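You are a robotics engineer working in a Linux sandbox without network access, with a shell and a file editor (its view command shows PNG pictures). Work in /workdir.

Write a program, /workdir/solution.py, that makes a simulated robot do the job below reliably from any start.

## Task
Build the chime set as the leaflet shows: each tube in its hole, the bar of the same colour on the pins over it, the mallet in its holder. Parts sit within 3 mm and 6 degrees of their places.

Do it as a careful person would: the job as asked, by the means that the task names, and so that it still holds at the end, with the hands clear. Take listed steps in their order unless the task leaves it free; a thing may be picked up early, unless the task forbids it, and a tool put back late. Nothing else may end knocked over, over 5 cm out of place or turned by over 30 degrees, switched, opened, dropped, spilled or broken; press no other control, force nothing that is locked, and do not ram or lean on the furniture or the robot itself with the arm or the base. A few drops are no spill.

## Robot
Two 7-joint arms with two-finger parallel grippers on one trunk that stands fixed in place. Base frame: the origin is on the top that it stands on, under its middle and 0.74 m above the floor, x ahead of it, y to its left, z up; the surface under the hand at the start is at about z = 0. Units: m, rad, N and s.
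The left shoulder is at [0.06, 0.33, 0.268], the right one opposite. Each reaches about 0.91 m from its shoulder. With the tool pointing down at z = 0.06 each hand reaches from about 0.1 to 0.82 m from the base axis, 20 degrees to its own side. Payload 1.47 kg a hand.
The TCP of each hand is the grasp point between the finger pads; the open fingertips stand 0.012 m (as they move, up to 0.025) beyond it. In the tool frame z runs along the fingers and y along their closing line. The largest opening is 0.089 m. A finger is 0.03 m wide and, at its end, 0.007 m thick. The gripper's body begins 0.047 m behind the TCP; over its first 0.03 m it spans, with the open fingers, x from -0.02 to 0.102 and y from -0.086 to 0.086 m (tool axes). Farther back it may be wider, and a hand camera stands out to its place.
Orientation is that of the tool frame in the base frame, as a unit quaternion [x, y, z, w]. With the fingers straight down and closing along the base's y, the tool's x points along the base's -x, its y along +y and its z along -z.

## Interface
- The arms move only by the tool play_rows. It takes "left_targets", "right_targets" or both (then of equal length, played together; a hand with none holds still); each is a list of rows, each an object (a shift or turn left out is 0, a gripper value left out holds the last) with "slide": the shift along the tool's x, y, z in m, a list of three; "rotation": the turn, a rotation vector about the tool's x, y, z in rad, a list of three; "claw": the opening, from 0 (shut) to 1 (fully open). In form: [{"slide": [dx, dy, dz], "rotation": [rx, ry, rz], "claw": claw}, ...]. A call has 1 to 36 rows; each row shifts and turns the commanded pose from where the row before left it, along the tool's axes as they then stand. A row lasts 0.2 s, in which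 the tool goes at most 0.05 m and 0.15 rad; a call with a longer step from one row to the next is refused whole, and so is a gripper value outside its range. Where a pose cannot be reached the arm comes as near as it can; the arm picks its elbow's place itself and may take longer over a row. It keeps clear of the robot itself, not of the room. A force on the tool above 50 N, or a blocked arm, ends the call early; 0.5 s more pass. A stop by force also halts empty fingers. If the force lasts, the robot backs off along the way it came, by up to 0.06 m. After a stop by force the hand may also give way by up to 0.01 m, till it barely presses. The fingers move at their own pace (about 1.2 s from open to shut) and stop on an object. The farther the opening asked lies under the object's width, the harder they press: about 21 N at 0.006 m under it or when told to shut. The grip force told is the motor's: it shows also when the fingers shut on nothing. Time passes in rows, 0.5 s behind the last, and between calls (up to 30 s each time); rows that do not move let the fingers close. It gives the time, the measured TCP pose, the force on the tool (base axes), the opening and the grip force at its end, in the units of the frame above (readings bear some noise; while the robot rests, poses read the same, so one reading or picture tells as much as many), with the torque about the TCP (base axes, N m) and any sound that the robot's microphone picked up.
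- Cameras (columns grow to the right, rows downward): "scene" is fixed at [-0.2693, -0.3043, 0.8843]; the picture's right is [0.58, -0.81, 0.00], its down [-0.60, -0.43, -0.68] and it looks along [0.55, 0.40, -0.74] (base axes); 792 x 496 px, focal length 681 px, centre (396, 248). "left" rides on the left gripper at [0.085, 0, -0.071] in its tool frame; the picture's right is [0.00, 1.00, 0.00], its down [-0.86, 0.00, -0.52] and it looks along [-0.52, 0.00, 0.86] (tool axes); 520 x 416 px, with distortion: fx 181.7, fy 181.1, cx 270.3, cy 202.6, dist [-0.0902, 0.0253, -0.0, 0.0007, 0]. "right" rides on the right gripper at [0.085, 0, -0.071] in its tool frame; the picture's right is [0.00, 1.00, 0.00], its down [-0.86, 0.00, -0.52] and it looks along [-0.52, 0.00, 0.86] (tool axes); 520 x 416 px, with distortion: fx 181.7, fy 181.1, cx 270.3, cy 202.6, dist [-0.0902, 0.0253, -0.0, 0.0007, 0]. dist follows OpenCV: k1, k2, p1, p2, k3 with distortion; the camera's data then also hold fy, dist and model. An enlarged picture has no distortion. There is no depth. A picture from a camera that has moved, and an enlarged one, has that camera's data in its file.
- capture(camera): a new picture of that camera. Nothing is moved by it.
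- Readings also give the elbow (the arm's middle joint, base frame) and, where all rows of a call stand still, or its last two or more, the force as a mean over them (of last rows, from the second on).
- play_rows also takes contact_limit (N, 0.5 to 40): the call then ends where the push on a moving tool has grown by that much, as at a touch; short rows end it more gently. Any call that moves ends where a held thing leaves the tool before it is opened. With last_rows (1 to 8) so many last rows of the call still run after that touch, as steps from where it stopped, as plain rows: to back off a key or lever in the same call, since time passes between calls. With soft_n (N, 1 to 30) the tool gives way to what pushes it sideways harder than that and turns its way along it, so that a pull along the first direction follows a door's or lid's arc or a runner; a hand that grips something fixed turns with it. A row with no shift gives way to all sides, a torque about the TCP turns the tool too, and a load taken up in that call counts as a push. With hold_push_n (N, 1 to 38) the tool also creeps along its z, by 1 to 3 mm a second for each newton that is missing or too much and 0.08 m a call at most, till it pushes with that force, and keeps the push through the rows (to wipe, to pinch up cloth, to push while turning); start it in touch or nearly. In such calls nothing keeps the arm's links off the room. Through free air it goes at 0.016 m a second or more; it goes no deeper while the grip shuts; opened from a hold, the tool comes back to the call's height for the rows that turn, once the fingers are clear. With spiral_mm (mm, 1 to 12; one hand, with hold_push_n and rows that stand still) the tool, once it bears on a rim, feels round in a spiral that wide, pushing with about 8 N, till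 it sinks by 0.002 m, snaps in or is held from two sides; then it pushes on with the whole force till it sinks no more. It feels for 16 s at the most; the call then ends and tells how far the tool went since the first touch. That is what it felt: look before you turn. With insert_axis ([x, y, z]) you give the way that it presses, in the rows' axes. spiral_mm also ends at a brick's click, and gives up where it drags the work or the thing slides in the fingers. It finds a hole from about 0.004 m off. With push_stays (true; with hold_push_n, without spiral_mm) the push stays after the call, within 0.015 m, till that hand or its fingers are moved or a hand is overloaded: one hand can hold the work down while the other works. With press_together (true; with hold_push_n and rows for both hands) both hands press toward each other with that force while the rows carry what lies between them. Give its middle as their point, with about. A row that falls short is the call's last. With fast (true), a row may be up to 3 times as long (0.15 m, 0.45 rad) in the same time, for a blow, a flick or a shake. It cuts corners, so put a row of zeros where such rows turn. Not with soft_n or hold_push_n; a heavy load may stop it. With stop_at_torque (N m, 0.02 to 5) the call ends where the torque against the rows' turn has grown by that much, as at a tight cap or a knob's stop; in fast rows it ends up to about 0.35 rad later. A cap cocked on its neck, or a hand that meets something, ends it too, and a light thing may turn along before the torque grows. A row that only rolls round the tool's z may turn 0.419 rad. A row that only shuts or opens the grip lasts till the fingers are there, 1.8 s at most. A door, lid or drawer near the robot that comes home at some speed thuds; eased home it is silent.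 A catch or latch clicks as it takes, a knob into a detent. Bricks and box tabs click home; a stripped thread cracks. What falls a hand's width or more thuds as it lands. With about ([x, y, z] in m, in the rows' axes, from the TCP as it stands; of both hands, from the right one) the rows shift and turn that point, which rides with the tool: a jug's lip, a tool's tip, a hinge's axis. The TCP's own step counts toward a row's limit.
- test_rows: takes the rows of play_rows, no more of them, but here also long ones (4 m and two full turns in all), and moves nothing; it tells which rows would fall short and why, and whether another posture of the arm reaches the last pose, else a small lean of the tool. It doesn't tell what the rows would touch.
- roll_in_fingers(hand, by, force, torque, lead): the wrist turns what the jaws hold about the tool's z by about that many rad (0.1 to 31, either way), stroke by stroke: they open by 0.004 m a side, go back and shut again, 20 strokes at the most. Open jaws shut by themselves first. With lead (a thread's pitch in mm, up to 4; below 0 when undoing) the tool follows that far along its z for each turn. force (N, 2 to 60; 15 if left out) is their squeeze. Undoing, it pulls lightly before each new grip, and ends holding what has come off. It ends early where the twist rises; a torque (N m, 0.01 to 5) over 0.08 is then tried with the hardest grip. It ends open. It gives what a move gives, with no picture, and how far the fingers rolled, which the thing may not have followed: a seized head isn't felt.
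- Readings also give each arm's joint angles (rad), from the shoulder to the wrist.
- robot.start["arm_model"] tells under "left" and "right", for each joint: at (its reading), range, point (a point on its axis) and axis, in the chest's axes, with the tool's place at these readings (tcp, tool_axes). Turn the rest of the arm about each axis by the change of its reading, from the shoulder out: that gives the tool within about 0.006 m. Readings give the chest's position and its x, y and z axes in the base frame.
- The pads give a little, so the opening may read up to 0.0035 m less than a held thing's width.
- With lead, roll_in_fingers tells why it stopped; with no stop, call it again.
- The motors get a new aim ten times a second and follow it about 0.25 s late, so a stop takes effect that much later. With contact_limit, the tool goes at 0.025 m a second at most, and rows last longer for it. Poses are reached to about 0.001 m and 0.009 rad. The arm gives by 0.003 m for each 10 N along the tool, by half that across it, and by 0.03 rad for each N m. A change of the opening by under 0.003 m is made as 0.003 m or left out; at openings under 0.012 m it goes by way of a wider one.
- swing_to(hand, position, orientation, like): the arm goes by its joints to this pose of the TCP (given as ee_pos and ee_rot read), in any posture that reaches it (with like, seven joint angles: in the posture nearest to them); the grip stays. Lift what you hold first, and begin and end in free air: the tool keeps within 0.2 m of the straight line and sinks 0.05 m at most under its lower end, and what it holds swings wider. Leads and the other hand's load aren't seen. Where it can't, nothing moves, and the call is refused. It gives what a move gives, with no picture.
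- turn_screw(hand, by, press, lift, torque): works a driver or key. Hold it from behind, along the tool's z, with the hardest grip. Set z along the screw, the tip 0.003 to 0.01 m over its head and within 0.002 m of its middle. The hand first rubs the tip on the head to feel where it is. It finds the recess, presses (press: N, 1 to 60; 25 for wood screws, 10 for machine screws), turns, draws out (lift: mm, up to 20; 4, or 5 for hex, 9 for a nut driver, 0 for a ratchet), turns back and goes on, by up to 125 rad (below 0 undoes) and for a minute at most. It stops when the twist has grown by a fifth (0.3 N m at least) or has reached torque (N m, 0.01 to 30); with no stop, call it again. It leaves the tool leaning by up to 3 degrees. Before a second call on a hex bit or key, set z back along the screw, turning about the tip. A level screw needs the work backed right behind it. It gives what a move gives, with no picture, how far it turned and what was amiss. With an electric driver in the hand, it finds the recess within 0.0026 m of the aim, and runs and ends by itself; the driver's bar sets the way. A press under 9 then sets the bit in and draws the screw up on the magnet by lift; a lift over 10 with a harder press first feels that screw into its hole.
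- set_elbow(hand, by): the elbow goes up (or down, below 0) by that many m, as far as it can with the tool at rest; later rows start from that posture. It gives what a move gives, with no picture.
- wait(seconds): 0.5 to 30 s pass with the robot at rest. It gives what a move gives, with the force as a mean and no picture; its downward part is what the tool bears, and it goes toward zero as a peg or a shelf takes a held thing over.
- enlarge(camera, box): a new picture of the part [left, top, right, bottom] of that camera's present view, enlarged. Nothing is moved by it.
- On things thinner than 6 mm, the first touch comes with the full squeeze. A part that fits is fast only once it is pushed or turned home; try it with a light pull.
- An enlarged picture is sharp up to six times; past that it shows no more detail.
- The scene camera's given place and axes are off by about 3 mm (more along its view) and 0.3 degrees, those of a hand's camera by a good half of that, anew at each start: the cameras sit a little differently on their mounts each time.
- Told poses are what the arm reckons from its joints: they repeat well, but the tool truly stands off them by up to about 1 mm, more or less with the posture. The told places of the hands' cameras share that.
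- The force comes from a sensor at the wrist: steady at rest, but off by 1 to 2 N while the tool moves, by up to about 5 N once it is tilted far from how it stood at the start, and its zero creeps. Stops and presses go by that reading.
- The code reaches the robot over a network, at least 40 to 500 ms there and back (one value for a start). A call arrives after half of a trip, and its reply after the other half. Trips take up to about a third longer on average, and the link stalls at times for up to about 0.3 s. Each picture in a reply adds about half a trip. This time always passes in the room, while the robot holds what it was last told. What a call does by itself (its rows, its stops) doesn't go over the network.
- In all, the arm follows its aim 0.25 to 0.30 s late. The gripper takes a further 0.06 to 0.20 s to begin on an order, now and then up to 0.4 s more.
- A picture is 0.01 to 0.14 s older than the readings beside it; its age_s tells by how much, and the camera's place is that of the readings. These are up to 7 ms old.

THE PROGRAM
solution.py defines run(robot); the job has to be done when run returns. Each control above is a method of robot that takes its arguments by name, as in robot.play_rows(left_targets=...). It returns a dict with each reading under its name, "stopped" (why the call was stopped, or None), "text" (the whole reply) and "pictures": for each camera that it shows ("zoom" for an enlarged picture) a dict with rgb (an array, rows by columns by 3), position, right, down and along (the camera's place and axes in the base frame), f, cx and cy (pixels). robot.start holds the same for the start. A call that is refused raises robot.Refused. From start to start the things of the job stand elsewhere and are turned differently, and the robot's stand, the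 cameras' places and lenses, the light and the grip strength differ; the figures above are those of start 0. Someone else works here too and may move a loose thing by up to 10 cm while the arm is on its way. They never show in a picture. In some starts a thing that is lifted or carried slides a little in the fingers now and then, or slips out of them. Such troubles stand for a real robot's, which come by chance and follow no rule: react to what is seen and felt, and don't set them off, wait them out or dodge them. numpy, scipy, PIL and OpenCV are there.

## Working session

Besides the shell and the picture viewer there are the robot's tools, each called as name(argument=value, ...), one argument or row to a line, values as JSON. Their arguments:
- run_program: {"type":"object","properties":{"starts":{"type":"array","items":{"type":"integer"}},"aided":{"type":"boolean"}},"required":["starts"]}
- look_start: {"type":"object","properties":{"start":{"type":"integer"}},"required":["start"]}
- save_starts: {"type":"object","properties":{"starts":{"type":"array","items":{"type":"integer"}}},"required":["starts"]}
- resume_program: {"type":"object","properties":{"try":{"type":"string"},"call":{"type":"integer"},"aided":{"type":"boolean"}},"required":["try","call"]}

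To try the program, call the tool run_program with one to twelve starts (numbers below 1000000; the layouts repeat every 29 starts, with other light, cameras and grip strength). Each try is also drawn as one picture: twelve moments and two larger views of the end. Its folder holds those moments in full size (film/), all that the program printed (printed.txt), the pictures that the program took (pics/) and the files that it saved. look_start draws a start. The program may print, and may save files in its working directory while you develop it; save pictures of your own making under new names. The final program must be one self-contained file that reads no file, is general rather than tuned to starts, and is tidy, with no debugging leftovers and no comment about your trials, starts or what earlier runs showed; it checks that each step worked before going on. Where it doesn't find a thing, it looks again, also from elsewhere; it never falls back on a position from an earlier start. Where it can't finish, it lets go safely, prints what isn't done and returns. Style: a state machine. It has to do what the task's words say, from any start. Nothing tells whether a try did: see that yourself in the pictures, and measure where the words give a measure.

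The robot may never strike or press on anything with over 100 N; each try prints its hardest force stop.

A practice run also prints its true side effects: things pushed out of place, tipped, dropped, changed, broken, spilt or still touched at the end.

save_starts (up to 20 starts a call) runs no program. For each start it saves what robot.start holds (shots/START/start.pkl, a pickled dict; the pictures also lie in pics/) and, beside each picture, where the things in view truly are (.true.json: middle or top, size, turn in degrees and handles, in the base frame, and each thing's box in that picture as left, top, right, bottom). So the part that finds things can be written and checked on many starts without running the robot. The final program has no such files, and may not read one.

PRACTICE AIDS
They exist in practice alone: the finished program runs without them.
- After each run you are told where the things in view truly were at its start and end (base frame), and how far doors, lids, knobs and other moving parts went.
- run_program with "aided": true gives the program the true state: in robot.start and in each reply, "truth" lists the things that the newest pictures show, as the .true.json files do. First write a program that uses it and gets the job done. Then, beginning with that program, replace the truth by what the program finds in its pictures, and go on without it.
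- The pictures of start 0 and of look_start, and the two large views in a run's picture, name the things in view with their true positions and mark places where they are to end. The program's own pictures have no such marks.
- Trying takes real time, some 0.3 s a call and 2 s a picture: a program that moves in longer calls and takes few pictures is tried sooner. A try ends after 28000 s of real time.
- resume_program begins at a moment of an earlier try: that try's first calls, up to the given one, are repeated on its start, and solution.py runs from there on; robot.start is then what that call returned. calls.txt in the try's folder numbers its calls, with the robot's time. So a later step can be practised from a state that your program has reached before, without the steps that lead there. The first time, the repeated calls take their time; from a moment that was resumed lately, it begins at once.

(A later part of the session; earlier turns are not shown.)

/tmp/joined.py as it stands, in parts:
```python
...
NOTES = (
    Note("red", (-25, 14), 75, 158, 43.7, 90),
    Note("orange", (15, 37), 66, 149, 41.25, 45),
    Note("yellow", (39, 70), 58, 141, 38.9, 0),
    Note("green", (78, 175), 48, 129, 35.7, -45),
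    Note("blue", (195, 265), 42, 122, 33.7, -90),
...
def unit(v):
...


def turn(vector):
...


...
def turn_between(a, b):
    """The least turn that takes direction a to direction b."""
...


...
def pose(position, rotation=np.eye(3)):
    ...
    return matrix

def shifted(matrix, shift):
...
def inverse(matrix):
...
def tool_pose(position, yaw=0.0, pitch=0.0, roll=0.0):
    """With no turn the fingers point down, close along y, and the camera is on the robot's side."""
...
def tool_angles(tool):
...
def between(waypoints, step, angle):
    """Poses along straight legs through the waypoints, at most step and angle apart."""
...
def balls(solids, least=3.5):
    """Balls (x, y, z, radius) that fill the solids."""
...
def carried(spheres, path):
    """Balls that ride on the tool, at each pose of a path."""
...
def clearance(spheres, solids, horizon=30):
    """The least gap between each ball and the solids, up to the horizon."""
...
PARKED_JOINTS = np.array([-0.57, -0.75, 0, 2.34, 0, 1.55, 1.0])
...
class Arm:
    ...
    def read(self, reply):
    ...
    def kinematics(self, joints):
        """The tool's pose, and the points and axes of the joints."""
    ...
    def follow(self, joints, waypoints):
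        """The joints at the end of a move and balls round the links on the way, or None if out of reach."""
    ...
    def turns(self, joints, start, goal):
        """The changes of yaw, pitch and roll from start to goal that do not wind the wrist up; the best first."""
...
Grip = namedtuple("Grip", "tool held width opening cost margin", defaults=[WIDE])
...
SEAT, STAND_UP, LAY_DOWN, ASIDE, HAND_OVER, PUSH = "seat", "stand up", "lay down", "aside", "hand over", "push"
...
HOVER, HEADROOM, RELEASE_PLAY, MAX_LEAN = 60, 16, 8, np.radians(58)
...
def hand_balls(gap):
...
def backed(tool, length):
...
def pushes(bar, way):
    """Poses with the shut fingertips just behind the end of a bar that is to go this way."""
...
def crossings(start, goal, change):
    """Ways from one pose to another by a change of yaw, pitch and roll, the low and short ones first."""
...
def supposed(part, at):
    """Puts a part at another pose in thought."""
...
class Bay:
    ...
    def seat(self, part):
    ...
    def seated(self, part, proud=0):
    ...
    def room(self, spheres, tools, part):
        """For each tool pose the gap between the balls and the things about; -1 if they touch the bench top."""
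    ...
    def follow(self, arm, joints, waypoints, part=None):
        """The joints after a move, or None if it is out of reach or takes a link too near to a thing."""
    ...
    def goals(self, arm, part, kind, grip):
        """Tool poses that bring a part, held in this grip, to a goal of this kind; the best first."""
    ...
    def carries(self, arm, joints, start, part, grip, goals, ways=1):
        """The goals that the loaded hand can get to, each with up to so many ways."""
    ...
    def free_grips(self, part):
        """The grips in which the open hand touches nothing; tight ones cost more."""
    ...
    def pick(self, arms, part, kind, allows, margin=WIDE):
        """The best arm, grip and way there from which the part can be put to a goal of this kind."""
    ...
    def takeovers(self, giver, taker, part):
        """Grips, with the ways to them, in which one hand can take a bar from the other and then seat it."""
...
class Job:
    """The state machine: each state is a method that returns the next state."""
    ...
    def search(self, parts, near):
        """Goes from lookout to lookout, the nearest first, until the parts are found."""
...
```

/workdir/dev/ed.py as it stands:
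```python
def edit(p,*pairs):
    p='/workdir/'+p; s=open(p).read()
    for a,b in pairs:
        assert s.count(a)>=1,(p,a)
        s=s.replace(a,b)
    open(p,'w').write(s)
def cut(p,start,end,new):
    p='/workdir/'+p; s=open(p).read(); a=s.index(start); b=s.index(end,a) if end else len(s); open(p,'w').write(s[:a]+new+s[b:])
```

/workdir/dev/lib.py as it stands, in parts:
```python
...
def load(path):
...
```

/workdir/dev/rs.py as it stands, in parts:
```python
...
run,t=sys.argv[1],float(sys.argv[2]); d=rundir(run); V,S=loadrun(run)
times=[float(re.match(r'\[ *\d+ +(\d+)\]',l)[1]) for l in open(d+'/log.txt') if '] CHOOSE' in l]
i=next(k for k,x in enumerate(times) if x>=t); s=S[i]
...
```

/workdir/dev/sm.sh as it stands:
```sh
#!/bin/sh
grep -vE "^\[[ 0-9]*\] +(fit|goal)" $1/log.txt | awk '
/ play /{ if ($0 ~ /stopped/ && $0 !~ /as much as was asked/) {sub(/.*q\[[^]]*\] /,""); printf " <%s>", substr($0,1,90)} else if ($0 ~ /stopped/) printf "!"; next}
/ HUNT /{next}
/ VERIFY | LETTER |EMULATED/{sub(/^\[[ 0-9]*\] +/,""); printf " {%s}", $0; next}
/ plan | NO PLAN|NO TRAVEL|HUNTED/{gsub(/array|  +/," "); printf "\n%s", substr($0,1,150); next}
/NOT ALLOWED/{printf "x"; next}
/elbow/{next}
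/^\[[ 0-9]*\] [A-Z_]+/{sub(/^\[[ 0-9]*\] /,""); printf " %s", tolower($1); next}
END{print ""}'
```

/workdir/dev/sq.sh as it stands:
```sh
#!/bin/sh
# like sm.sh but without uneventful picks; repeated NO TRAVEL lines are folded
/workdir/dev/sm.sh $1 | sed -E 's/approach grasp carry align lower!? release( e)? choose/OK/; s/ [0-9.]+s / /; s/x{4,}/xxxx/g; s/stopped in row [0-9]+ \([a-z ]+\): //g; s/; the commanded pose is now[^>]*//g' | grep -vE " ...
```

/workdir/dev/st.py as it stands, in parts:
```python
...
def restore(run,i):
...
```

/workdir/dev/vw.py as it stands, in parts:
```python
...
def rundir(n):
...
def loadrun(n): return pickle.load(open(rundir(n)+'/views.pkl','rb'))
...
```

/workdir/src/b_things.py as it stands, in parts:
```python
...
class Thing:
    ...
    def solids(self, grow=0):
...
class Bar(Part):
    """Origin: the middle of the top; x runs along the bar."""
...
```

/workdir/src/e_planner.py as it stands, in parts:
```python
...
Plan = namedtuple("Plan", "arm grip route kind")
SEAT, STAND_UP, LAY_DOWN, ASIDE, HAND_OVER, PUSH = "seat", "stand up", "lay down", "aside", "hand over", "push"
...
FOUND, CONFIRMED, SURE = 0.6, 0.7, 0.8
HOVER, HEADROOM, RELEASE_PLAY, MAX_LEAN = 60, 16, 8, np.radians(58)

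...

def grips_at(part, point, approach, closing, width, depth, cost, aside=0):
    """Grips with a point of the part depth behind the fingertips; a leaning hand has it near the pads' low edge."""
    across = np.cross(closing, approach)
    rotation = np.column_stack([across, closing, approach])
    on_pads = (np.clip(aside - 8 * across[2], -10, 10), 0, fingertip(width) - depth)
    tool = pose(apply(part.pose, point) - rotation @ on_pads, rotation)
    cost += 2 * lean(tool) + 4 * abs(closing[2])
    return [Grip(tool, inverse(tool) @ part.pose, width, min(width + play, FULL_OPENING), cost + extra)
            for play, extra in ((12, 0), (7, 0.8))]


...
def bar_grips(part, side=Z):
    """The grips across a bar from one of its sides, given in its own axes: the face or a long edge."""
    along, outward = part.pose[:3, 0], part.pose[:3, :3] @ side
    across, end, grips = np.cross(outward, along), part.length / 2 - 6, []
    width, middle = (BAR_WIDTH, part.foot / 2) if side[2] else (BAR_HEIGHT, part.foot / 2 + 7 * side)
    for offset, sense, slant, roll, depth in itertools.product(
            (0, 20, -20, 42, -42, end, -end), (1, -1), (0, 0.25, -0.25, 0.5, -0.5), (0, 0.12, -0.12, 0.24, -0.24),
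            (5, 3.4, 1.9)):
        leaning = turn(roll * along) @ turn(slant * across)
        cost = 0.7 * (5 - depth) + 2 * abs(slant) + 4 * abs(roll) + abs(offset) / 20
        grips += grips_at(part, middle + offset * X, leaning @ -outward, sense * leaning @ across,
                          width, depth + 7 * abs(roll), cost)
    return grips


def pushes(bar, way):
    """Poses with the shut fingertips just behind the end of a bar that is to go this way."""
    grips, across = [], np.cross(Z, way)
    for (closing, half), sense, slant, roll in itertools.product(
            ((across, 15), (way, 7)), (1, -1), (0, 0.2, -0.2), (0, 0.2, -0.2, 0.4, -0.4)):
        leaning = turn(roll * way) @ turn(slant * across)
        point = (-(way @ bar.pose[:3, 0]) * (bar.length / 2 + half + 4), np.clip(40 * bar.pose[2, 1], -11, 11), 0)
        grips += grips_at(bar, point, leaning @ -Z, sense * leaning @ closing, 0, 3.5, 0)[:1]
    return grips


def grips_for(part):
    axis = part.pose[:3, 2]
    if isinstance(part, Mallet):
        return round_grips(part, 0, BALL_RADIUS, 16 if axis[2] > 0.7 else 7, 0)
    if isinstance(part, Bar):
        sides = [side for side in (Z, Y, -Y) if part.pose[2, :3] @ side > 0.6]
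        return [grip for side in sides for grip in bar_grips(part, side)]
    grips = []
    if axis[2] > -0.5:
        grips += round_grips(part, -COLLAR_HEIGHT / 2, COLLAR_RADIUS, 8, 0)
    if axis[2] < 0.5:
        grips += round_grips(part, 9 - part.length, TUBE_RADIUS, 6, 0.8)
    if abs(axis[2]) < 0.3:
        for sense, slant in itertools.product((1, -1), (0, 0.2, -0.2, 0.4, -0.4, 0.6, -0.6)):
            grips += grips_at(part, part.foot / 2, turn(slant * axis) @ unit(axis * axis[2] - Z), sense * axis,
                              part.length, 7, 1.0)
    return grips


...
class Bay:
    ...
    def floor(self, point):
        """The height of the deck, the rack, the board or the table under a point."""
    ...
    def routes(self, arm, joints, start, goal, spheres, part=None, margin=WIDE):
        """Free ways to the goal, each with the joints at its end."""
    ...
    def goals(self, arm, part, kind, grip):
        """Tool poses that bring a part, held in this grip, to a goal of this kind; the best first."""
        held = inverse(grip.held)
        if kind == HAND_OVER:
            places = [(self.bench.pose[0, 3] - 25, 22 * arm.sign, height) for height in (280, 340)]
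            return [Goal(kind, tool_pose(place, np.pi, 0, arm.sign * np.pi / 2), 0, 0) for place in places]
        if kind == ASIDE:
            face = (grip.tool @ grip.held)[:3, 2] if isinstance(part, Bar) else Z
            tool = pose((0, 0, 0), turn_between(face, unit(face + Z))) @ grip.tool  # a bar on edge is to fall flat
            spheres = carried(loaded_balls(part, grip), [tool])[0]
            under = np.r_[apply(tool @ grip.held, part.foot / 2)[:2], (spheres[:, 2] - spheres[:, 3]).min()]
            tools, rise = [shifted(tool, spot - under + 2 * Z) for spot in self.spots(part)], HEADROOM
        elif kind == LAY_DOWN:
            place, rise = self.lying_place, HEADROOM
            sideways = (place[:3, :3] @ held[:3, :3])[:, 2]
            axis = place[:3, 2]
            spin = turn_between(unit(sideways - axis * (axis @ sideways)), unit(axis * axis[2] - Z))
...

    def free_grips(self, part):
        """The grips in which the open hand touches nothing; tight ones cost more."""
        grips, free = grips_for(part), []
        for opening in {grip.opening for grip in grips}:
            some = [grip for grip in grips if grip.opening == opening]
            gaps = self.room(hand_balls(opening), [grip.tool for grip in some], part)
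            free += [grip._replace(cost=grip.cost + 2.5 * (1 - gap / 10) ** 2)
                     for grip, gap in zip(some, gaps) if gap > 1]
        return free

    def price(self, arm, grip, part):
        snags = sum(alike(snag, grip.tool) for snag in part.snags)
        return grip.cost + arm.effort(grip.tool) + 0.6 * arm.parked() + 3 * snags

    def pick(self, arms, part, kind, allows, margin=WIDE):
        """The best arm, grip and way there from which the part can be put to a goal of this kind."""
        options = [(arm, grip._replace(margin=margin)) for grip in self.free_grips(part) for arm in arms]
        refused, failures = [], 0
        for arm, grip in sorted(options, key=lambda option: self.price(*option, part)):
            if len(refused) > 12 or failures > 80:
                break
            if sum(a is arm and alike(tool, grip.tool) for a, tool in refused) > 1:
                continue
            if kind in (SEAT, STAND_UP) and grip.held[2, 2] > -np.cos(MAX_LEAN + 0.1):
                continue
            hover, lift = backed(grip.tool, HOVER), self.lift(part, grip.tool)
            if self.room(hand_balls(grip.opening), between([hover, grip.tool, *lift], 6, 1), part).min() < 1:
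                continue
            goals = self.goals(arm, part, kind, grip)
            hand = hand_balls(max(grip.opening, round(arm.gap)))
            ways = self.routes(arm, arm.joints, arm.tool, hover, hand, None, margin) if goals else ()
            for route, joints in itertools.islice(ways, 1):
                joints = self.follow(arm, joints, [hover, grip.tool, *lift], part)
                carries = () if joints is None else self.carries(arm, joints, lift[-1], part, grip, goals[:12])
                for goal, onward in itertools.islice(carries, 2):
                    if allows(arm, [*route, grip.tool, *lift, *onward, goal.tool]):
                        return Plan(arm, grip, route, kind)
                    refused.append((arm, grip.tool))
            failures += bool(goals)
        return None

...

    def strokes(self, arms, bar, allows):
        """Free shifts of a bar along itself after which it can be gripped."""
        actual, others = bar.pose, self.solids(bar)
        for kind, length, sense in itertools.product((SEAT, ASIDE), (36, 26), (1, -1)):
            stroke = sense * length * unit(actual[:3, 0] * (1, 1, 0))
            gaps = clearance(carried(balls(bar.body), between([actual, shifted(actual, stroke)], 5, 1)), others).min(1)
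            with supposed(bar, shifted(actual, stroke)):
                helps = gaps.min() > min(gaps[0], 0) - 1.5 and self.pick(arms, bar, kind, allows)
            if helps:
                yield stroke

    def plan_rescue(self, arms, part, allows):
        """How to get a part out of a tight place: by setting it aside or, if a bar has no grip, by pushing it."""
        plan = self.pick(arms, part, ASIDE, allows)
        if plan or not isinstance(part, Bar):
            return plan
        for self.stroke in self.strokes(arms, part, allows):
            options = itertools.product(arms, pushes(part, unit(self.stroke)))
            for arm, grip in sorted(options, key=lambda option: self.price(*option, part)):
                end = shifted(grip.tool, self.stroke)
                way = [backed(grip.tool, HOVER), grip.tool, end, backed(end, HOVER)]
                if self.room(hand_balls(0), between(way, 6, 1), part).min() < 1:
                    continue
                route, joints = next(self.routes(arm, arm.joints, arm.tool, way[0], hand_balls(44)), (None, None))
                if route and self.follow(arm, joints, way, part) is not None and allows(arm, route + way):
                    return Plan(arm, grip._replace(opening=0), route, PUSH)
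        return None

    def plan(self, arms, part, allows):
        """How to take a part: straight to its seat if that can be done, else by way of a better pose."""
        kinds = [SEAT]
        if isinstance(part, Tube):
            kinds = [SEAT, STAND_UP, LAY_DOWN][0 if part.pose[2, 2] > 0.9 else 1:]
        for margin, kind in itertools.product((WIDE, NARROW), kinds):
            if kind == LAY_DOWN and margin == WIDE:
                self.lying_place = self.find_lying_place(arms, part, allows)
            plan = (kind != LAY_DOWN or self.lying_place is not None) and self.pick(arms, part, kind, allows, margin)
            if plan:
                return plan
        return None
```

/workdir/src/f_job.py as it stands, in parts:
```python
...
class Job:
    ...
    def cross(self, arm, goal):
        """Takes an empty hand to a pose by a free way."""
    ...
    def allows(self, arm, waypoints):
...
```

```bash
cd /workdir/dev; cat > p6.py <<'E'
from st import *
def case(run,name,nth=-2):
    V,S=loadrun(run); 
    idx=[i for i,s in enumerate(S) if s['poses'][name] is not None and 80<s['poses'][name][2,3]<107]
    bay,arms,V,S=restore(run,idx[nth]); bar=next(p for p in bay.parts if p.name==name)
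    return bay,list(arms.values()),bar
CASES=[('25.17','blue bar',-3),('25.20','blue bar',-3),('25.26','green bar',-4),('25.26','green bar',1),('25.14','red bar',0)]
if __name__=='__main__':
  for c in CASES:
    bay,A,bar=case(*c); B=inverse(bay.bench.pose); actual=bar.pose
    print('==',c,(B@bar.pose)[:3,3],bar.pose[:3,2],[p.name for p in bay.bars if bay.seated(p)])
    for L in (0,26,36,48,60,-26,-36):
        stroke=-L*unit(actual[:3,0]*(1,1,0))*np.sign(actual[0,0])
        gaps = clearance(carried(balls(bar.body), between([actual, shifted(actual, stroke)], 5, 1)), bay.solids(bar)).min(1)
        with supposed(bar,shifted(actual,stroke)):
            g=bay.free_grips(bar); t=time.time()
            ps=[bay.pick(A,bar,k,lambda a,w:True) for k in (SEAT,ASIDE)]
        n=0
        if L:
          for grip in pushes(bar,unit(stroke)):
            end = shifted(grip.tool, stroke); way = [backed(grip.tool, HOVER), grip.tool, end, backed(end, HOVER)]
            n+=bay.room(hand_balls(0), between(way, 6, 1), bar).min()>1
        print(L,'gaps',gaps[0].round(1),gaps.min().round(1),'grips',len(g),[p and (p.arm.side,np.degrees(tool_angles(p.grip.tool)).round()) for p in ps],'pushes',n,f'{time.time()-t:.0f}s')
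E
python3 p6.py
```

```text
== ('25.17', 'blue bar', -3) [  0.08 115.88  99.65] [-0.    0.37  0.93] ['red bar', 'orange bar', 'yellow bar', 'green bar']
0 gaps -2.6 -2.6 grips 0 [None, None] pushes 0 2s
26 gaps -2.6 -2.6 grips 0 [None, None] pushes 0 3s
36 gaps -2.6 -2.6 grips 0 [None, None] pushes 0 3s
48 gaps -2.6 -2.6 grips 132 [('left', array([178., -14.,   8.])), ('left', array([178., -14.,   8.]))] pushes 0 3s
60 gaps -2.6 -2.6 grips 244 [('left', array([178., -14.,   8.])), ('left', array([178., -14.,   8.]))] pushes 0 3s
-26 gaps -2.6 -2.6 grips 0 [None, None] pushes 0 2s
-36 gaps -2.6 -2.6 grips 0 [None, None] pushes 0 2s
== ('25.20', 'blue bar', -3) [-1.18 20.17 98.02] [0.   0.59 0.81] ['red bar', 'orange bar', 'yellow bar', 'green bar']
0 gaps -3.0 -3.0 grips 0 [None, None] pushes 0 2s
26 gaps -3.0 -3.0 grips 0 [None, None] pushes 0 3s
36 gaps -3.0 -3.0 grips 48 [('left', array([180.,   0.,  22.])), ('left', array([180.,   0.,  22.]))] pushes 0 3s
48 gaps -3.0 -3.0 grips 176 [('left', array([174., -13.,  23.])), ('left', array([174., -13.,  23.]))] pushes 0 3s
60 gaps -3.0 -3.0 grips 276 [('left', array([174., -13.,  23.])), ('left', array([174., -13.,  23.]))] pushes 0 4s
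-26 gaps -3.0 -3.1 grips 0 [None, None] pushes 0 3s
-36 gaps -3.0 -3.1 grips 0 [None, None] pushes 0 3s
== ('25.26', 'green bar', -4) [  1.57 116.51  94.09] [-0.   -0.2   0.98] ['red bar', 'orange bar', 'yellow bar', 'blue bar']
0 gaps -3.4 -3.4 grips 0 [None, None] pushes 0 3s
26 gaps -3.4 -3.4 grips 0 [None, None] pushes 0 4s
36 gaps -3.4 -3.4 grips 58 [None, None] pushes 0 5s
48 gaps -3.4 -3.4 grips 194 [('left', array([-179.,    0.,  -11.])), ('left', array([-179.,    0.,  -11.]))] pushes 0 3s
60 gaps -3.4 -3.4 grips 318 [('left', array([-179.,    0.,  -11.])), ('left', array([-179.,    0.,  -11.]))] pushes 0 3s
-26 gaps -3.4 -3.5 grips 0 [None, None] pushes 0 3s
-36 gaps -3.4 -3.6 grips 30 [('left', array([ 1., -0.,  5.])), ('left', array([ 1., -0.,  5.]))] pushes 0 4s
== ('25.26', 'green bar', 1) [  1.48 116.72  94.21] [-0.   -0.21  0.98] []
0 gaps -3.0 -3.0 grips 0 [None, None] pushes 0 2s
26 gaps -3.0 -3.0 grips 116 [('left', array([-177.,  -14.,   -6.])), ('left', array([-177.,  -14.,   -6.]))] pushes 0 2s
36 gaps -3.0 -3.0 grips 252 [('left', array([-179.,    0.,  -12.])), ('left', array([-179.,    0.,  -12.]))] pushes 0 3s
48 gaps -3.0 -3.0 grips 458 [('left', array([-175.,  -14.,  -13.])), ('left', array([-175.,  -14.,  -13.]))] pushes 0 3s
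60 gaps -3.0 -3.0 grips 418 [('left', array([-179.,    0.,  -12.])), ('left', array([-179.,    0.,  -12.]))] pushes 0 3s
-26 gaps -3.0 -3.2 grips 117 [('left', array([175.,  28., -14.])), ('left', array([175.,  28., -14.]))] pushes 0 5s
-36 gaps -3.0 -3.2 grips 134 [('left', array([175.,  28., -14.])), ('left', array([175.,  28., -14.]))] pushes 0 5s
== ('25.14', 'red bar', 0) [ -1.85 112.01  98.75] [-0.    0.61  0.79] []
0 gaps -1.5 -1.5 grips 176 [None, ('left', array([171.,  11., -40.]))] pushes 0 5s
26 gaps -1.5 -1.5 grips 506 [('left', array([174., -13.,  25.])), ('left', array([174., -13.,  25.]))] pushes 30 5s
36 gaps -1.5 -1.6 grips 588 [('left', array([174., -13.,  25.])), ('left', array([174., -13.,  25.]))] pushes 9 5s
48 gaps -1.5 -1.5 grips 794 [('left', array([174., -13.,  25.])), ('left', array([174., -13.,  25.]))] pushes 1 5s
60 gaps -1.5 -1.6 grips 952 [('left', array([174., -13.,  25.])), ('left', array([174., -13.,  25.]))] pushes 1 5s
-26 gaps -1.5 -1.5 grips 181 [('left', array([  6., -13., -24.])), ('left', array([  6., -13., -24.]))] pushes 49 6s
-36 gaps -1.5 -1.5 grips 139 [('left', array([  6., -13., -24.])), ('left', array([  6., -13., -24.]))] pushes 29 6s
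```

```bash
cd /workdir; grep -B3 "left the tool" runs/01[3-8]*/log.txt runs/025*/log.txt | grep -vE "fit v" | sed -E 's/ q\[.*\] / /; s/F\[[^]]*\]//; s/runs\///; s/\/log.txt//' | cut -c1-170 | grep -E "left the tool|GRASP|CARRY|ALIGN|LOWER" | head -40
```

```text
013_start5-[ 469  370] CARRY yellow bar
013_start5:[ 472  373]     play left n16  -> [284.  455.5 154.7] [180.   -0.    0.1] gap0.0  stopped in row 6 (left hand): the held thing left the tool; the commanded pos
014_start13-[ 265  177] CARRY red tube
014_start13:[ 267  178]     play right n19  -> [  82.1 -156.1   64.1] [-174.9   51.    -0.2] gap0.0  stopped in row 1 (right hand): the held thing left the tool; the comm
014_start13:[ 510  346]     play left n4  -> [284.7 449.3  83. ] [-179.4    0.6   -0.2] gap0.0  stopped in row 4 (left hand): the held thing left the tool; the commanded 
015_start1:[ 129   98]     play left n14  -> [233.9 322.4 123.7] [179.9   0.2  13.8] gap0.0  stopped in row 9 (left hand): the held thing left the tool; the commanded pos
016_start23-[ 295  254] CARRY blue tube
016_start23:[ 299  257]     play right n18  -> [ 188.7 -102.2   70.4] [-124.1   -4.8   -0.3] gap0.0  stopped in row 12 (right hand): the held thing left the tool; the com
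016_start24-[ 490  340] CARRY green tube
016_start24:[ 491  341]     play right n14  -> [ 115.  -176.    72.5] [ -2.2 -48.8   0.1] gap0.0  stopped in row 1 (right hand): the held thing left the tool; the command
016_start28-[ 102   78] CARRY orange tube
016_start28:[ 104   79]     play right n14  -> [360.8 -21.5 134.3] [-120.     0.4   -0.2] gap0.0  stopped in row 1 (right hand): the held thing left the tool; the command
016_start28-[ 306  240] CARRY green tube
016_start28:[ 317  246]     play right n54  -> [ 260.4 -173.2  189.4] [162.1  -8.5  -4.7] gap22.0  stopped in row 22 (right hand): the held thing left the tool; the comma
018_start8-[ 280  328] CARRY green bar
018_start8:[ 283  330]     play left n13  -> [284.6 379.5 154.4] [-180.    -0.1   -0.3] gap0.0  stopped in row 6 (left hand): the held thing left the tool; the commanded 
025_start24-[1236  955] CARRY green bar
025_start24:[1237  956]     play left n7  -> [234.6  22.7 179.7] [180.    0.2   0. ] gap0.0  stopped in row 1 (left hand): the held thing left the tool; the commanded pos
```

```bash
cd /workdir; grep -n -B7 -A8 "LETTER green" runs/025_start24/log.txt | cut -c1-200 | sed -n '1,16p;52,75p'; dev/sq.sh runs/025_start24 | cut -c1-250 | tail -n +23; dev/sq.sh runs/025_start14 | cut -c1-250 | tail -n +25 | head -20
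```

```text
467-[1070  811]     play left n1  -> [252.4 222.8 114.6] [-173.2    0.3    0.9] gap25.8 F[-0.5 -1.6  3.6] q[ 0.7 -0.8 -0.3  3.  -0.2  0.9  0.8] 
468-[1073  814]     play left n7  -> [250.6 223.6 176.8] [-173.2    0.2    0.8] gap25.8 F[-0.6 -0.2  0.3] q[ 0.7 -1.  -0.2  2.9 -0.2  1.2  0.8] 
469-[1073  814] CARRY green bar
470-[1076  817]     play left n12  -> [256.5  21.6 152.7] [-180.    -0.1   -0.1] gap25.8 F[-0.3 -0.1  0.6] q[ 1.  -0.2  0.   2.5  0.   0.9  1. ] 
471-[1076  817] ALIGN green bar
472-[1077  817]     fit v74 green bar q0.92 n77 [235.   22.5 133.9] z[ 0.2 -0.1 57.3] yaw179.9 d[-1.5  0.9 -1.1]
473-[1077  817]     fit v74 frame q0.96 n66 [235.4  88.6  86.4] z[ 0.  -0.  57.3] yaw-0.0 d[-0.9 -0.1  0. ]
474:[1077  817]   LETTER green bar 0.05
475-[1077  817] CARRY green bar
476-[1078  817] PUT_ASIDE green bar
477-[1078  817] CARRY green bar
478-[1078  817] SET_DOWN green bar
479-[1084  822]     play left n77 4 -> [256.3  21.1 129.3] [179.9  -0.    0. ] gap25.8 F[-0.4 -1.2  1.5] q[ 1.  -0.2  0.   2.6  0.   0.8  1. ] stopped in row 14 (left hand): the force on the tool chan
480-[1087  824]     play left n1  -> [256.2  22.5 128.6] [179.9  -0.1   0. ] gap33.4 F[-0.4 -0.8 -0.4] q[ 1.  -0.2  0.   2.6  0.   0.8  1. ] 
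481-[1089  825]     play left n5  -> [255.9  22.8 188.4] [180.   -0.    0.1] gap33.8 F[-0.6  0.3  0.7] q[ 1.  -0.3  0.   2.5  0.   1.   1. ] 
482-[1089  825] RECOVER green bar
617-[1380 1087]     play left n1  -> [236.8  22.4 124.3] [-179.5    0.3   -0.6] gap25.8 F[0.  0.2 1.1] q[ 0.8 -0.2  0.3  2.6  0.1  0.8  1. ] 
618-[1383 1090]     play left n6  -> [236.5  22.2 180. ] [179.9   0.1  -0.8] gap25.8 F[0.  0.2 0.4] q[ 0.8 -0.3  0.3  2.5  0.1  1.   1. ] 
619-[1383 1090] CARRY green bar
620-[1386 1092]     play left n6  -> [236.5  21.8 157.1] [-179.5   -0.2    0.2] gap25.8 F[0.2 0.3 0.1] q[ 0.8 -0.3  0.3  2.6  0.1  0.9  1. ] 
621-[1386 1092] ALIGN green bar
622-[1387 1092]     fit v113 green bar q0.93 n71 [235.7  22.1 135.8] z[ 0.6  0.5 57.3] yaw-179.5 d[-0.7  0.4 -0.5]
623-[1387 1092]     fit v113 frame q0.96 n80 [236.2  89.2  86.7] z[ 0.  -0.  57.3] yaw0.5 d[ 0.1 -0.4  0.2]
624:[1387 1092]   LETTER green bar 0.05
625-[1387 1092] CARRY green bar
626-[1397 1101]     play left n25  -> [210.2  21.5 279.8] [-179.8    0.    89.8] gap25.8 F[-0.3 -0.3  0.5] q[ 1.7 -1.7 -2.   3.  -2.   0.   1.6] 
627-[1397 1101] ALIGN green bar
628-[1398 1101]     fit v114 green bar q0.92 n71 [209.9  -3.5 279.9] z[ -0.2 -57.3   0.3] yaw179.8 d[0.4 1.3 0.5]
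629-[1398 1101] HAND_OVER green bar
630-[1401 1101]     NOT ALLOWED right [251.9 -21.3 280. ] [180   0 -90] right hand would fall short: row 4 (row 4: the arm would meet the robot's body; short by 0.018 m and 0.0 rad; another posture of
631-[1410 1108]     play right n21  -> [252.2 -79.4 289.8] [179.8   0.  -82.8] gap38.4 F[-0.4 -1.8  0.2] q[ 0.1 -0.9  0.   3.1  1.5  1.4 -0.6] 
632-[1412 1110]     play right n2  -> [252.5 -51.2 286.2] [179.8   0.  -82.7] gap38.4 F[-0.9 -1.7 -0.3] q[ 0.1 -0.9  0.1  3.1  1.7  1.4 -0.6] 
[1581 1267] plan red bar left seat at[235.7 357.8 44.7] [-180 0 0] w26/38 c1.6 m12 approach grasp carry {EMULATED SLIP red bar 6 10 [236.1 268.7 154.9]} recover {VERIFY v136 n4 red bar q0.83 158}
[1641 1324] HUNTED red bar [ -0.2 191.2 27.5] z[-0.1 -0. 57.3] yaw1.5 [( ([-1.4, -0.8, 0. ]), 0)] [] choosexx
[1768 1446] plan mallet right seat at[ 289.9 -269.2 186.2] [-165 0 0] w24/36 c0.0 m12 approach grasp carry align lower nestle release choose
[1803 1483] plan mallet right seat at[280.1 -56.1 230.9] [-120 -1 0] w24/36 c0.0 m12 approach grasp carry align lower nestle release choose check finish
[1088 835] NO PLAN red bar [284.4 246.2 98.7] z[ 0.2 27.2 50.4] yaw-179.4 1.5s
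[1101 835] plan red bar left RESCUE push [-26. -0.3 0. ] at[374.5 237.4 124.2] [91 0 0] c0.0 approach push recover {VERIFY v114 n4 red bar q0.93 4}
[1164 889] HUNTED red bar [-23.7 112. 99. ] z[-0.4 34.8 45.5] yaw-179.6 [( ([-0.1, -0.1, -1.1]), 39)] [] choose
[1211 925] NO PLAN to rescue green bar {VERIFY v126 n4 green bar q0.97 1}
[1267 974] HUNTED green bar [ -0.4 152.2 22.8] z[ -0.1 -25.5 51.3] yaw-179.7 [( ([-0.5, 0.1, -0.6]), 27)] [] choose
[1270 974] NO PLAN green bar [286.5 289.7 22.8] z[ -0.1 -25.5 51.3] yaw-179.8 3.1s
[1285 974] NO PLAN to rescue green bar {VERIFY v134 n4 green bar q0.97 1}
[1343 1028] HUNTED green bar [ -0.3 152.2 22.7] z[ -0. -25.4 51.3] yaw-179.7 [( ([-0.7, 0.1, -0.5]), 27)] [] choose
[1346 1028] NO PLAN green bar [286.6 289.8 22.7] z[ -0.1 -25.4 51.3] yaw-179.8 3.1s
[1356 1028] NO PLAN to rescue green bar {VERIFY v142 n4 green bar q0.96 1}
[1416 1080] HUNTED green bar [ -0.4 152.1 22.5] z[ 0. -25.4 51.3] yaw-179.7 [( ([-0.5, 0.2, -0.3]), 27)] [] choose
[1419 1080] NO PLAN green bar [286.5 289.6 22.5] z[ -0. -25.4 51.3] yaw-179.8 2.7s
[1432 1080] NO PLAN to rescue green bar {VERIFY v150 n4 green bar q0.97 1}
[1494 1133] HUNTED green bar [ -0.2 152.1 23.2] z[ -0. -25.3 51.4] yaw-179.7 [( ([-0.7, 0.2, -0.9]), 27)] [] choose
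[1496 1145] plan mallet right seat at[ 339.9 -220.2 186.2] [-165 0 0] w24/36 c0.0 m12 approach grasp carry align lower nestle release choose check finish
```

```bash
cd /workdir/dev; cat > h3.py <<'E'
from st import *
import copy
def setup(run):
    V,S=loadrun(run); i=next(i for i,s in enumerate(S) if all(s['poses'][n.colour+' tube'] is not None and s['poses'][n.colour+' tube'][2,3]>95 and abs(s['poses'][n.colour+' tube'][0,3]-s['poses']['frame'][0,3])<3 for n in NOTES))
    return restore(run,i)[:2]
def put(arm,tool):
    j=PARKED_JOINTS.copy(); t0=arm.kinematics(j)[0]
    ch=arm.turns(j,t0,tool)[0]
    for wp in crossings(t0,tool,ch):
        f=arm.follow(j,[t0]+wp)
        if f: break
    else: return False
    arm.joints=f[0]; arm.tool=arm.aim=tool; return True
if __name__=='__main__':
  for run in ('25.24','25.26','25.21','25.28'):
    bay,arms=setup(run); print(run,bay.bench.pose[:3,3])
    for side,yaw in (('left',180),('left',0),('right',180),('right',0)):
        out=[]
        for k,off in ((0,0),(3,20),(3,0),(4,-42),(3,-58),(1,42)):
            giver,taker=arms[side],arms['right' if side=='left' else 'left']; bar=bay.bars[k]; old=bar.pose
            bar.pose=shifted(bay.seat(bar),(0,-22,28)); tool=tool_pose(bar.pose[:3,3]+(off,0,17.5),np.radians(yaw))
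            put(taker,taker.parking); taker.gap=44
            if not put(giver,tool): out.append('-'); bar.pose=old; continue
            giver.gap=26; grip=Grip(tool,inverse(tool)@bar.pose@Bar.over,26,38,0); bar.pose=tool@grip.held
            c=list(bay.carries(giver,giver.joints,tool,bar,grip,bay.goals(giver,bar,HAND_OVER,grip),1)); s=str(len(c))
            if c:
                goal,route=c[0]; giver.joints=bay.follow(giver,giver.joints,[tool]+route,bar); giver.tool=goal.tool; bar.pose=goal.tool@grip.held
                s+='/'+str(sum(r is not None for g,r in itertools.islice(bay.takeovers(giver,taker,bar),6)))
            out.append(s); bar.pose=old
        print('  ',side,yaw,out)
E
time python3 h3.py
```

```text
25.24 [235.9   88.62   0.  ]
   left 180 ['2/4', '2/1', '2/4', '2/6', '2/6', '2/4']
   left 0 ['0', '0', '0', '0', '2/3', '0']
   right 180 ['2/4', '2/1', '2/4', '2/6', '2/6', '1/4']
   right 0 ['0', '0', '0', '0', '2/3', '0']
25.26 [234.18 137.2    0.  ]
   left 180 ['2/4', '2/1', '2/4', '2/5', '2/5', '2/4']
   left 0 ['0', '0', '0', '0', '2/3', '0']
   right 180 ['2/4', '0', '2/4', '2/6', '2/6', '0']
   right 0 ['0', '0', '0', '0', '2/3', '0']
25.21 [284.11 138.18   0.  ]
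   left 180 ['2/6', '2/5', '2/6', '2/5', '2/6', '2/6']
   left 0 ['2/6', '2/6', '2/6', '2/6', '2/6', '2/6']
   right 180 ['0', '2/5', '2/6', '2/6', '2/6', '1/6']
   right 0 ['2/6', '2/6', '2/6', '2/6', '2/6', '2/6']
25.28 [286.55 187.48   0.  ]
   left 180 ['2/6', '2/5', '2/6', '2/6', '2/6', '2/6']
   left 0 ['2/6', '2/6', '2/6', '2/6', '2/6', '2/6']
   right 180 ['0', '2/5', '2/6', '2/6', '2/6', '0']
   right 0 ['2/6', '2/6', '2/6', '2/6', '2/6', '2/6']
real	1m8.802s
user	1m8.064s
sys	0m0.252s
```

```bash
cd /workdir/dev; python3 - <<'E'
from ed import *
edit('src/e_planner.py',("places = [(self.bench.pose[0, 3] - 25, 22 * arm.sign, height) for height in (280, 340)]","places = itertools.product((262, 290, 230), [22 * arm.sign], (280, 340))"),
("turn_between(face, unit(face + Z))","turn_between(face, unit(face + np.sign(face[2]) * Z))"))
E
sed -i "s/for run in ('25.24','25.26','25.21','25.28')/for run in ('25.24','25.26','25.21')/; s/s=str(len(c))/s=''.join(str(round(g.tool[0,3]))[1] for g,_ in c)/" h3.py; time python3 h3.py
```

```text
25.24 [235.9   88.62   0.  ]
   left 180 ['669933/6', '669933/5', '669933/6', '669933/6', '669933/6', '669933/6']
   left 0 ['', '', '', '', '', '']
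   right 180 ['669933/6', '669933/5', '669933/6', '669933/6', '669933/6', '693/6']
   right 0 ['', '', '', '', '', '']
25.26 [234.18 137.2    0.  ]
   left 180 ['669933/6', '669933/5', '669933/6', '669933/5', '669933/6', '669933/6']
   left 0 ['', '', '', '', '', '']
   right 180 ['669933/6', '9/6', '669933/6', '669933/6', '669933/6', '']
   right 0 ['', '', '', '', '', '']
25.21 [284.11 138.18   0.  ]
   left 180 ['669933/6', '669933/5', '669933/6', '669933/5', '669933/6', '669933/6']
   left 0 ['669933/6', '669933/6', '669933/6', '669933/6', '669933/6', '669933/6']
   right 180 ['', '669933/5', '669933/6', '669933/6', '669933/6', '693/6']
   right 0 ['669933/6', '669933/6', '669933/6', '669933/6', '669933/6', '669933/6']
real	1m49.392s
user	1m48.209s
sys	0m0.224s
```

```bash
cd /workdir/dev; python3 - <<'E'
from ed import *
cut('src/e_planner.py','def pushes(','def grips_for(','''def pushes(bar, way):
    """Poses with a fingertip just behind the end of a bar that is to go this way.

    The fingers are shut, or so far apart that the idle one passes on the other side of a neighbour.
    """
    grips, across = [], np.cross(Z, way)
    hands = [(way, 7, 0, 0), *((across, 15, gap, side * (gap / 2 + 3.5)) for gap in (0, 31, 60) for side in (1, -1))]
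    for (closing, half, gap, finger), sense, slant, roll, y in itertools.product(
            hands, (1, -1), (0, 0.2, -0.2), (0, 0.2, -0.2, 0.4, -0.4), (0, 4, -4, 7, -7, 10, -10)):
        leaning = turn(roll * way) @ turn(slant * across)
        point = (-(way @ bar.pose[:3, 0]) * (bar.length / 2 + half + RUN_UP), y, 0)
        grip = grips_at(bar, point, leaning @ -Z, sense * leaning @ closing, gap, 3.5, abs(y) / 10)[0]
        grips.append(grip._replace(tool=grip.tool @ pose(finger * Y), opening=gap))
    return grips


''')
cut('src/e_planner.py','    def free_grips(self, part):','    def price(','''    def free_grips(self, grips, part, shift=np.zeros(3)):
        """The grips in which, after a shift, the open hand touches nothing; tight ones cost more."""
        free = []
        for opening in {grip.opening for grip in grips}:
            some = [grip for grip in grips if grip.opening == opening]
            gaps = self.room(hand_balls(opening), [shifted(grip.tool, shift) for grip in some], part)
            free += [grip._replace(cost=grip.cost + 2.5 * (1 - gap / 10) ** 2)
                     for grip, gap in zip(some, gaps) if gap > 1]
        return free

''')
cut('src/e_planner.py','    def strokes(self','    def plan(self','''    def strokes(self, arms, bar, allows):
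        """Free strokes along a bar after which it can be gripped."""
        actual, others = bar.pose, self.solids(bar)
        for kind, length, sense in itertools.product((SEAT, ASIDE), (48, 36, 24), (1, -1)):
            way = sense * unit(actual[:3, 0] * (1, 1, 0))
            pushed = shifted(actual, length * way)
            gaps = clearance(carried(balls(bar.body), between([actual, pushed], 5, 1)), others).min(1)
            if gaps.min() > min(gaps[0], 0) - 1.5 and self.floor(actual[:3, 3]) == self.floor(pushed[:3, 3] + 8 * way):
                with supposed(bar, pushed):
                    helps = self.pick(arms, bar, kind, allows)
                if helps:
                    yield (length + RUN_UP) * way

    def plan_rescue(self, arms, part, allows):
        """How to get a part out of a tight place: by setting it aside or, if a bar has no grip, by pushing it."""
        plan = self.pick(arms, part, ASIDE, allows)
        if plan or not isinstance(part, Bar):
            return plan
        for self.stroke in self.strokes(arms, part, allows):
            options = itertools.product(arms, self.free_grips(pushes(part, unit(self.stroke)), part, self.stroke))
            for arm, grip in sorted(options, key=lambda option: self.price(*option, part))[:60]:
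                end = shifted(grip.tool, self.stroke)
                way = [backed(grip.tool, HOVER), grip.tool, end, backed(end, HOVER)]
                if self.room(hand_balls(grip.opening), between(way, 6, 1), part).min() < 1:
                    continue
                hand = hand_balls(max(grip.opening, round(arm.gap)))
                route, joints = next(self.routes(arm, arm.joints, arm.tool, way[0], hand), (None, None))
                if route and self.follow(arm, joints, way, part) is not None and allows(arm, route + way):
                    return Plan(arm, grip, route, PUSH)
        return None

''')
edit('src/e_planner.py',("for grip in self.free_grips(part) for","for grip in self.free_grips(grips_for(part), part) for"),
("HOVER, HEADROOM, RELEASE_PLAY, MAX_LEAN = 60, 16, 8, np.radians(58)","HOVER, HEADROOM, RELEASE_PLAY, RUN_UP, MAX_LEAN = 60, 16, 8, 4, np.radians(58)"),
("""    across, end, grips = np.cross(outward, along), part.length / 2 - 6, []""","""    across, end, grips = np.cross(outward, along), part.length / 2, []"""),
("""    for offset, sense, slant, roll, depth in itertools.product(
            (0, 20, -20, 42, -42, end, -end), (1, -1), (0, 0.25, -0.25, 0.5, -0.5), (0, 0.12, -0.12, 0.24, -0.24),
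            (5, 3.4, 1.9)):""","""    for offset, sense, slant, roll, depth in itertools.product(
            either_way(0, 20, 42, end - 6, end + 4), (1, -1), either_way(0, 0.25, 0.5), either_way(0, 0.12, 0.24),
            (5, 3.4, 1.9)):"""),
("+ abs(offset) / 20\n","+ abs(offset) / 20 + (abs(offset) > end)\n"),
("hands, (1, -1), (0, 0.2, -0.2), (0, 0.2, -0.2, 0.4, -0.4), (0, 4, -4, 7, -7, 10, -10)):","hands, (1, -1), either_way(0, 0.2), either_way(0, 0.2, 0.4), either_way(0, 4, 7, 10)):"),
("(0, 0.2, -0.2, 0.4, -0.4, 0.6, -0.6)","either_way(0, 0.2, 0.4, 0.6)"),
("def grips_at(",'''def either_way(*sizes):
    return list(dict.fromkeys(sign * size for size in sizes for sign in (1, -1)))


def grips_at('''))
edit('src/f_job.py',("with the shut fingertips","with a fingertip"))
E
cat > p7.py <<'E'
from p6 import *
def cases():
    for c in CASES: yield c,case(*c)
    for run,i,k in (('18.22',14,4),('25.14',-5,3),('18.8',-3,4)):
        bay,arms,V,S=restore(run,i); yield run,(bay,list(arms.values()),bay.bars[k])
for c,(bay,A,bar) in cases():
    t=time.time(); B=inverse(bay.bench.pose); yes=lambda a,w:True
    p=bay.plan(A,bar,yes) or bay.plan_rescue(A,bar,yes)
    print(c,(B@bar.pose)[:3,3],p and (p.arm.side,p.kind,p.grip.opening,(B@p.grip.tool)[:3,3],np.degrees(tool_angles(p.grip.tool)).round(),round(p.grip.cost,1),bay.stroke),f'{time.time()-t:.0f}s')
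E
python3 p7.py
```

```text
('25.17', 'blue bar', -3) [  0.08 115.88  99.65] ('left', 'push', 0, array([ 72.06, 119.91, 119.25]), array([90., -0.,  0.]), np.float64(2.1), array([-52.  ,  -0.21,  -0.  ])) 6s
('25.20', 'blue bar', -3) [-1.18 20.17 98.02] ('left', 'push', 31, array([ 78.97,  44.41, 115.67]), array([-0., -0.,  0.]), np.float64(2.7), array([-52.  ,   0.33,  -0.  ])) 7s
('25.26', 'green bar', -4) [  1.57 116.51  94.09] ('left', 'push', 31, array([ 84.63, 137.32, 116.05]), array([ 1., -0.,  0.]), np.float64(1.2), array([-51.99,  -1.21,  -0.  ])) 8s
('25.26', 'green bar', 1) [  1.48 116.72  94.21] ('right', 'seat', 38, array([ 69.91, 116.7 , 114.58]), array([ 1., -0.,  5.]), np.float64(9.5), None) 2s
('25.14', 'red bar', 0) [ -1.85 112.01  98.75] ('left', 'seat', 38, array([-82.06, 117.35, 113.74]), array([174., -13.,  25.]), np.float64(10.7), None) 3s
18.22 [  2.59 153.21  22.2 ] ('left', 'push', 0, array([ 74.58, 162.12,  47.88]), array([-90.,  -0.,   0.]), np.float64(1.0), array([-52.  ,  -0.16,  -0.  ])) 9s
25.14 [ -0.43 152.18  22.8 ] None 42s
18.8 [   1.53 -115.42   96.81] ('left', 'push', 60, array([  81.65, -148.62,  114.68]), array([ 0., -0.,  0.]), np.float64(0.3), array([-52.  ,  -0.14,  -0.  ])) 6s
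```

```bash
cd /workdir/dev; cat > rs.py <<'E'
"""rs.py RUN:TIME ... [extra dev files]: builds solution.py to resume at the first CHOOSE at or after that robot time"""
from vw import *
import re
def plain(o):
    if isinstance(o,dict): return {a:plain(b) for a,b in o.items()}
    if isinstance(o,(list,tuple,np.ndarray)): return [plain(x) for x in o]
    return o.item() if isinstance(o,np.generic) else o
data=[]
for arg in (a for a in sys.argv[1:] if ':' in a):
    run,t=arg.split(':'); t=float(t); d=rundir(run); V,S=loadrun(run)
    times=[float(re.match(r'\[ *\d+ +(\d+)\]',l)[1]) for l in open(d+'/log.txt') if '] CHOOSE' in l]
    i=next(k for k,x in enumerate(times) if x>=t); s=S[i]
    k=int(run.split('.')[1])%29; st=pickle.load(open(f'/workdir/shots/{k}/start.pkl','rb'))
    data.append(plain(dict(time=times[i],arm_model=st['arm_model'],poses=s['poses'],bias={a:v[3] for a,v in s['arms'].items()})))
    print(os.path.basename(d),'state',i,'time',times[i],[l.strip()[:40] for l in open(d+'/calls.txt') if (m:=re.search(r'([\d.]+) s',l)) and abs(float(m[1])-times[i])<.8])
code=f'''

_DS = {data!r}
def run(robot):
    now = robot.wait(seconds=0.5); _D = min(_DS, key=lambda d: abs(d['time'] - now['time_s']))
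    class Proxy:
        start = dict(now, arm_model=_D['arm_model'], pictures={{s: robot.capture(camera=s)['pictures'][s] for s in ('left', 'right')}})
        def __getattr__(self, n): return getattr(robot, n)
    job = Job(Proxy()); bay = job.bay
    for t in (bay.bench, bay.frame, bay.leaflet, *bay.parts): t.pose = None if _D['poses'][t.name] is None else np.array(_D['poses'][t.name])
    for s, a in job.arms.items(): a.bias = np.array(_D['bias'][s])
    job.first = job.choose; job.run()
'''
open('/workdir/solution.py','w').write(open('/tmp/joined.py').read()+open('/workdir/dev/debug.py').read()+''.join(open(f).read() for f in sys.argv[1:] if ':' not in f)+code)
E
python3 rs.py 25.17:794 25.20:599 25.26:996 25.14:748
```

```text
025_start17 state 15 time 794.0 ['427 794.2 s play_rows', '428 794.6 s enlarge']
025_start20 state 12 time 599.0 ['324 598.6 s play_rows', '325 598.8 s enlarge']
025_start26 state 19 time 996.0 ['574 995.9 s play_rows', '575 996.0 s enlarge']
025_start14 state 12 time 748.0 ['430 748.0 s play_rows', '431 748.1 s enlarge']
```

resume_program(
  try="025_start17",
  call=428,
  aided=true,
)

```text
start 17: the program ran to its end; ended at 952 s after 94 calls; force stops 0; side effects: none; picture: runs/026_start17/film.png
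truly, at the start (base frame, m): resonator tube middle [0.165, -0.095, 0.038], turned 5.0 degrees; chime bar middle [0.285, 0.407, 0.025], turned -90.0 degrees; resonator tube middle [0.308, -0.055, 0.045], turned -45.0 degrees; chime bar middle [0.285, 0.319, 0.025], turned -90.0 degrees; resonator tube middle [0.264, -0.239, 0.041], turned 144.0 degrees; chime bar middle [0.285, 0.495, 0.025], turned -90.0 degrees; resonator tube middle [0.382, -0.135, 0.036], turned -24.0 degrees; chime bar middle [0.285, 0.363, 0.025], turned -90.0 degrees; resonator tube middle [0.301, -0.134, 0.033], turned -54.0 degrees; chime bar middle [0.285, 0.451, 0.025], turned -90.0 degrees; chime mallet middle [0.34, -0.22, 0.101], turned -90.0 degrees; sliding door middle [0.54, 0.119, 0.301], slid to 0.97 (shut 0.0, open 0.97); chime set leaflet middle [0.456, 0.13, 0.149], turned -90.0 degrees; chime frame middle [0.285, 0.127, 0.064], turned -90.0 degrees; chime work board middle [0.285, 0.13, 0.026], turned -90.0 degrees
truly, at the end (base frame, m): resonator tube middle [0.285, 0.225, 0.061], turned 62.0 degrees; chime bar middle [0.285, 0.226, 0.107], turned -89.0 degrees; resonator tube middle [0.286, 0.181, 0.065], turned -89.0 degrees; chime bar middle [0.286, 0.181, 0.107], turned -90.0 degrees; resonator tube middle [0.286, 0.136, 0.069], turned 117.0 degrees; chime bar middle [0.286, 0.136, 0.107], turned -90.0 degrees; resonator tube middle [0.287, 0.091, 0.074], turned -53.0 degrees; chime bar middle [0.286, 0.091, 0.107], turned -89.0 degrees; resonator tube middle [0.286, 0.046, 0.077], turned -5.0 degrees; chime bar middle [0.286, 0.046, 0.107], turned -90.0 degrees; chime mallet middle [0.335, -0.011, 0.146], turned -105.0 degrees; chime frame middle [0.286, 0.125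, 0.064], turned -90.0 degrees; sliding door middle [0.54, 0.119, 0.301], slid to 0.97 (shut 0.0, open 0.97); chime set leaflet middle [0.456, 0.13, 0.149], turned -90.0 degrees
truly, parts that move: sliding door slides from 0 (shut) to 970 (open) mm: 970 at the start, 970 to 970 on the way, 970 at the end
The chime set is built.
```

resume_program(
  try="025_start20",
  call=325,
  aided=true,
)

```text
start 20: the program ran to its end; ended at 1014 s after 215 calls; force stops 0; side effects: none; picture: runs/027_start20/film.png
truly, at the start (base frame, m): resonator tube middle [0.137, -0.13, 0.038], turned -33.0 degrees; chime bar middle [0.285, 0.407, 0.025], turned -90.0 degrees; resonator tube middle [0.31, -0.059, 0.045], turned -167.0 degrees; chime bar middle [0.285, 0.319, 0.025], turned -90.0 degrees; resonator tube middle [0.261, -0.177, 0.041], turned -161.0 degrees; chime bar middle [0.285, 0.495, 0.025], turned -90.0 degrees; resonator tube middle [0.158, 0.078, 0.014], turned 66.0 degrees; chime bar middle [0.285, 0.363, 0.025], turned -90.0 degrees; resonator tube middle [0.403, -0.146, 0.021], turned -69.0 degrees; chime bar middle [0.285, 0.451, 0.025], turned -90.0 degrees; chime mallet middle [0.34, -0.22, 0.101], turned -90.0 degrees; sliding door middle [0.54, 0.119, 0.301], slid to 0.97 (shut 0.0, open 0.97); chime set leaflet middle [0.456, 0.13, 0.149], turned -90.0 degrees; chime frame middle [0.285, 0.127, 0.064], turned -90.0 degrees; chime work board middle [0.285, 0.13, 0.026], turned -90.0 degrees
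truly, at the end (base frame, m): resonator tube middle [0.285, 0.228, 0.061], turned -93.0 degrees; chime bar middle [0.285, 0.228, 0.107], turned -90.0 degrees; resonator tube middle [0.285, 0.184, 0.065], turned 143.0 degrees; chime bar middle [0.285, 0.183, 0.107], turned -90.0 degrees; resonator tube middle [0.285, 0.137, 0.069], turned -144.0 degrees; chime bar middle [0.284, 0.137, 0.107], turned -90.0 degrees; resonator tube middle [0.285, 0.093, 0.074], turned 18.0 degrees; chime bar middle [0.285, 0.093, 0.107], turned -90.0 degrees; resonator tube middle [0.284, 0.048, 0.077], turned 21.0 degrees; chime bar middle [0.286, 0.158, 0.096], turned 89.0 degrees; chime mallet middle [0.336, -0.012, 0.146], turned -105.0 degrees; chime frame middle [0.285, 0.127, 0.064], turned -90.0 degrees; sliding door middle [0.54, 0.119, 0.301], slid to 0.97 (shut 0.0, open 0.97); chime set leaflet middle [0.456, 0.13, 0.149], turned -90.0 degrees
truly, parts that move: sliding door slides from 0 (shut) to 970 (open) mm: 970 at the start, 970 to 970 on the way, 970 at the end
Not in place: blue bar.
```

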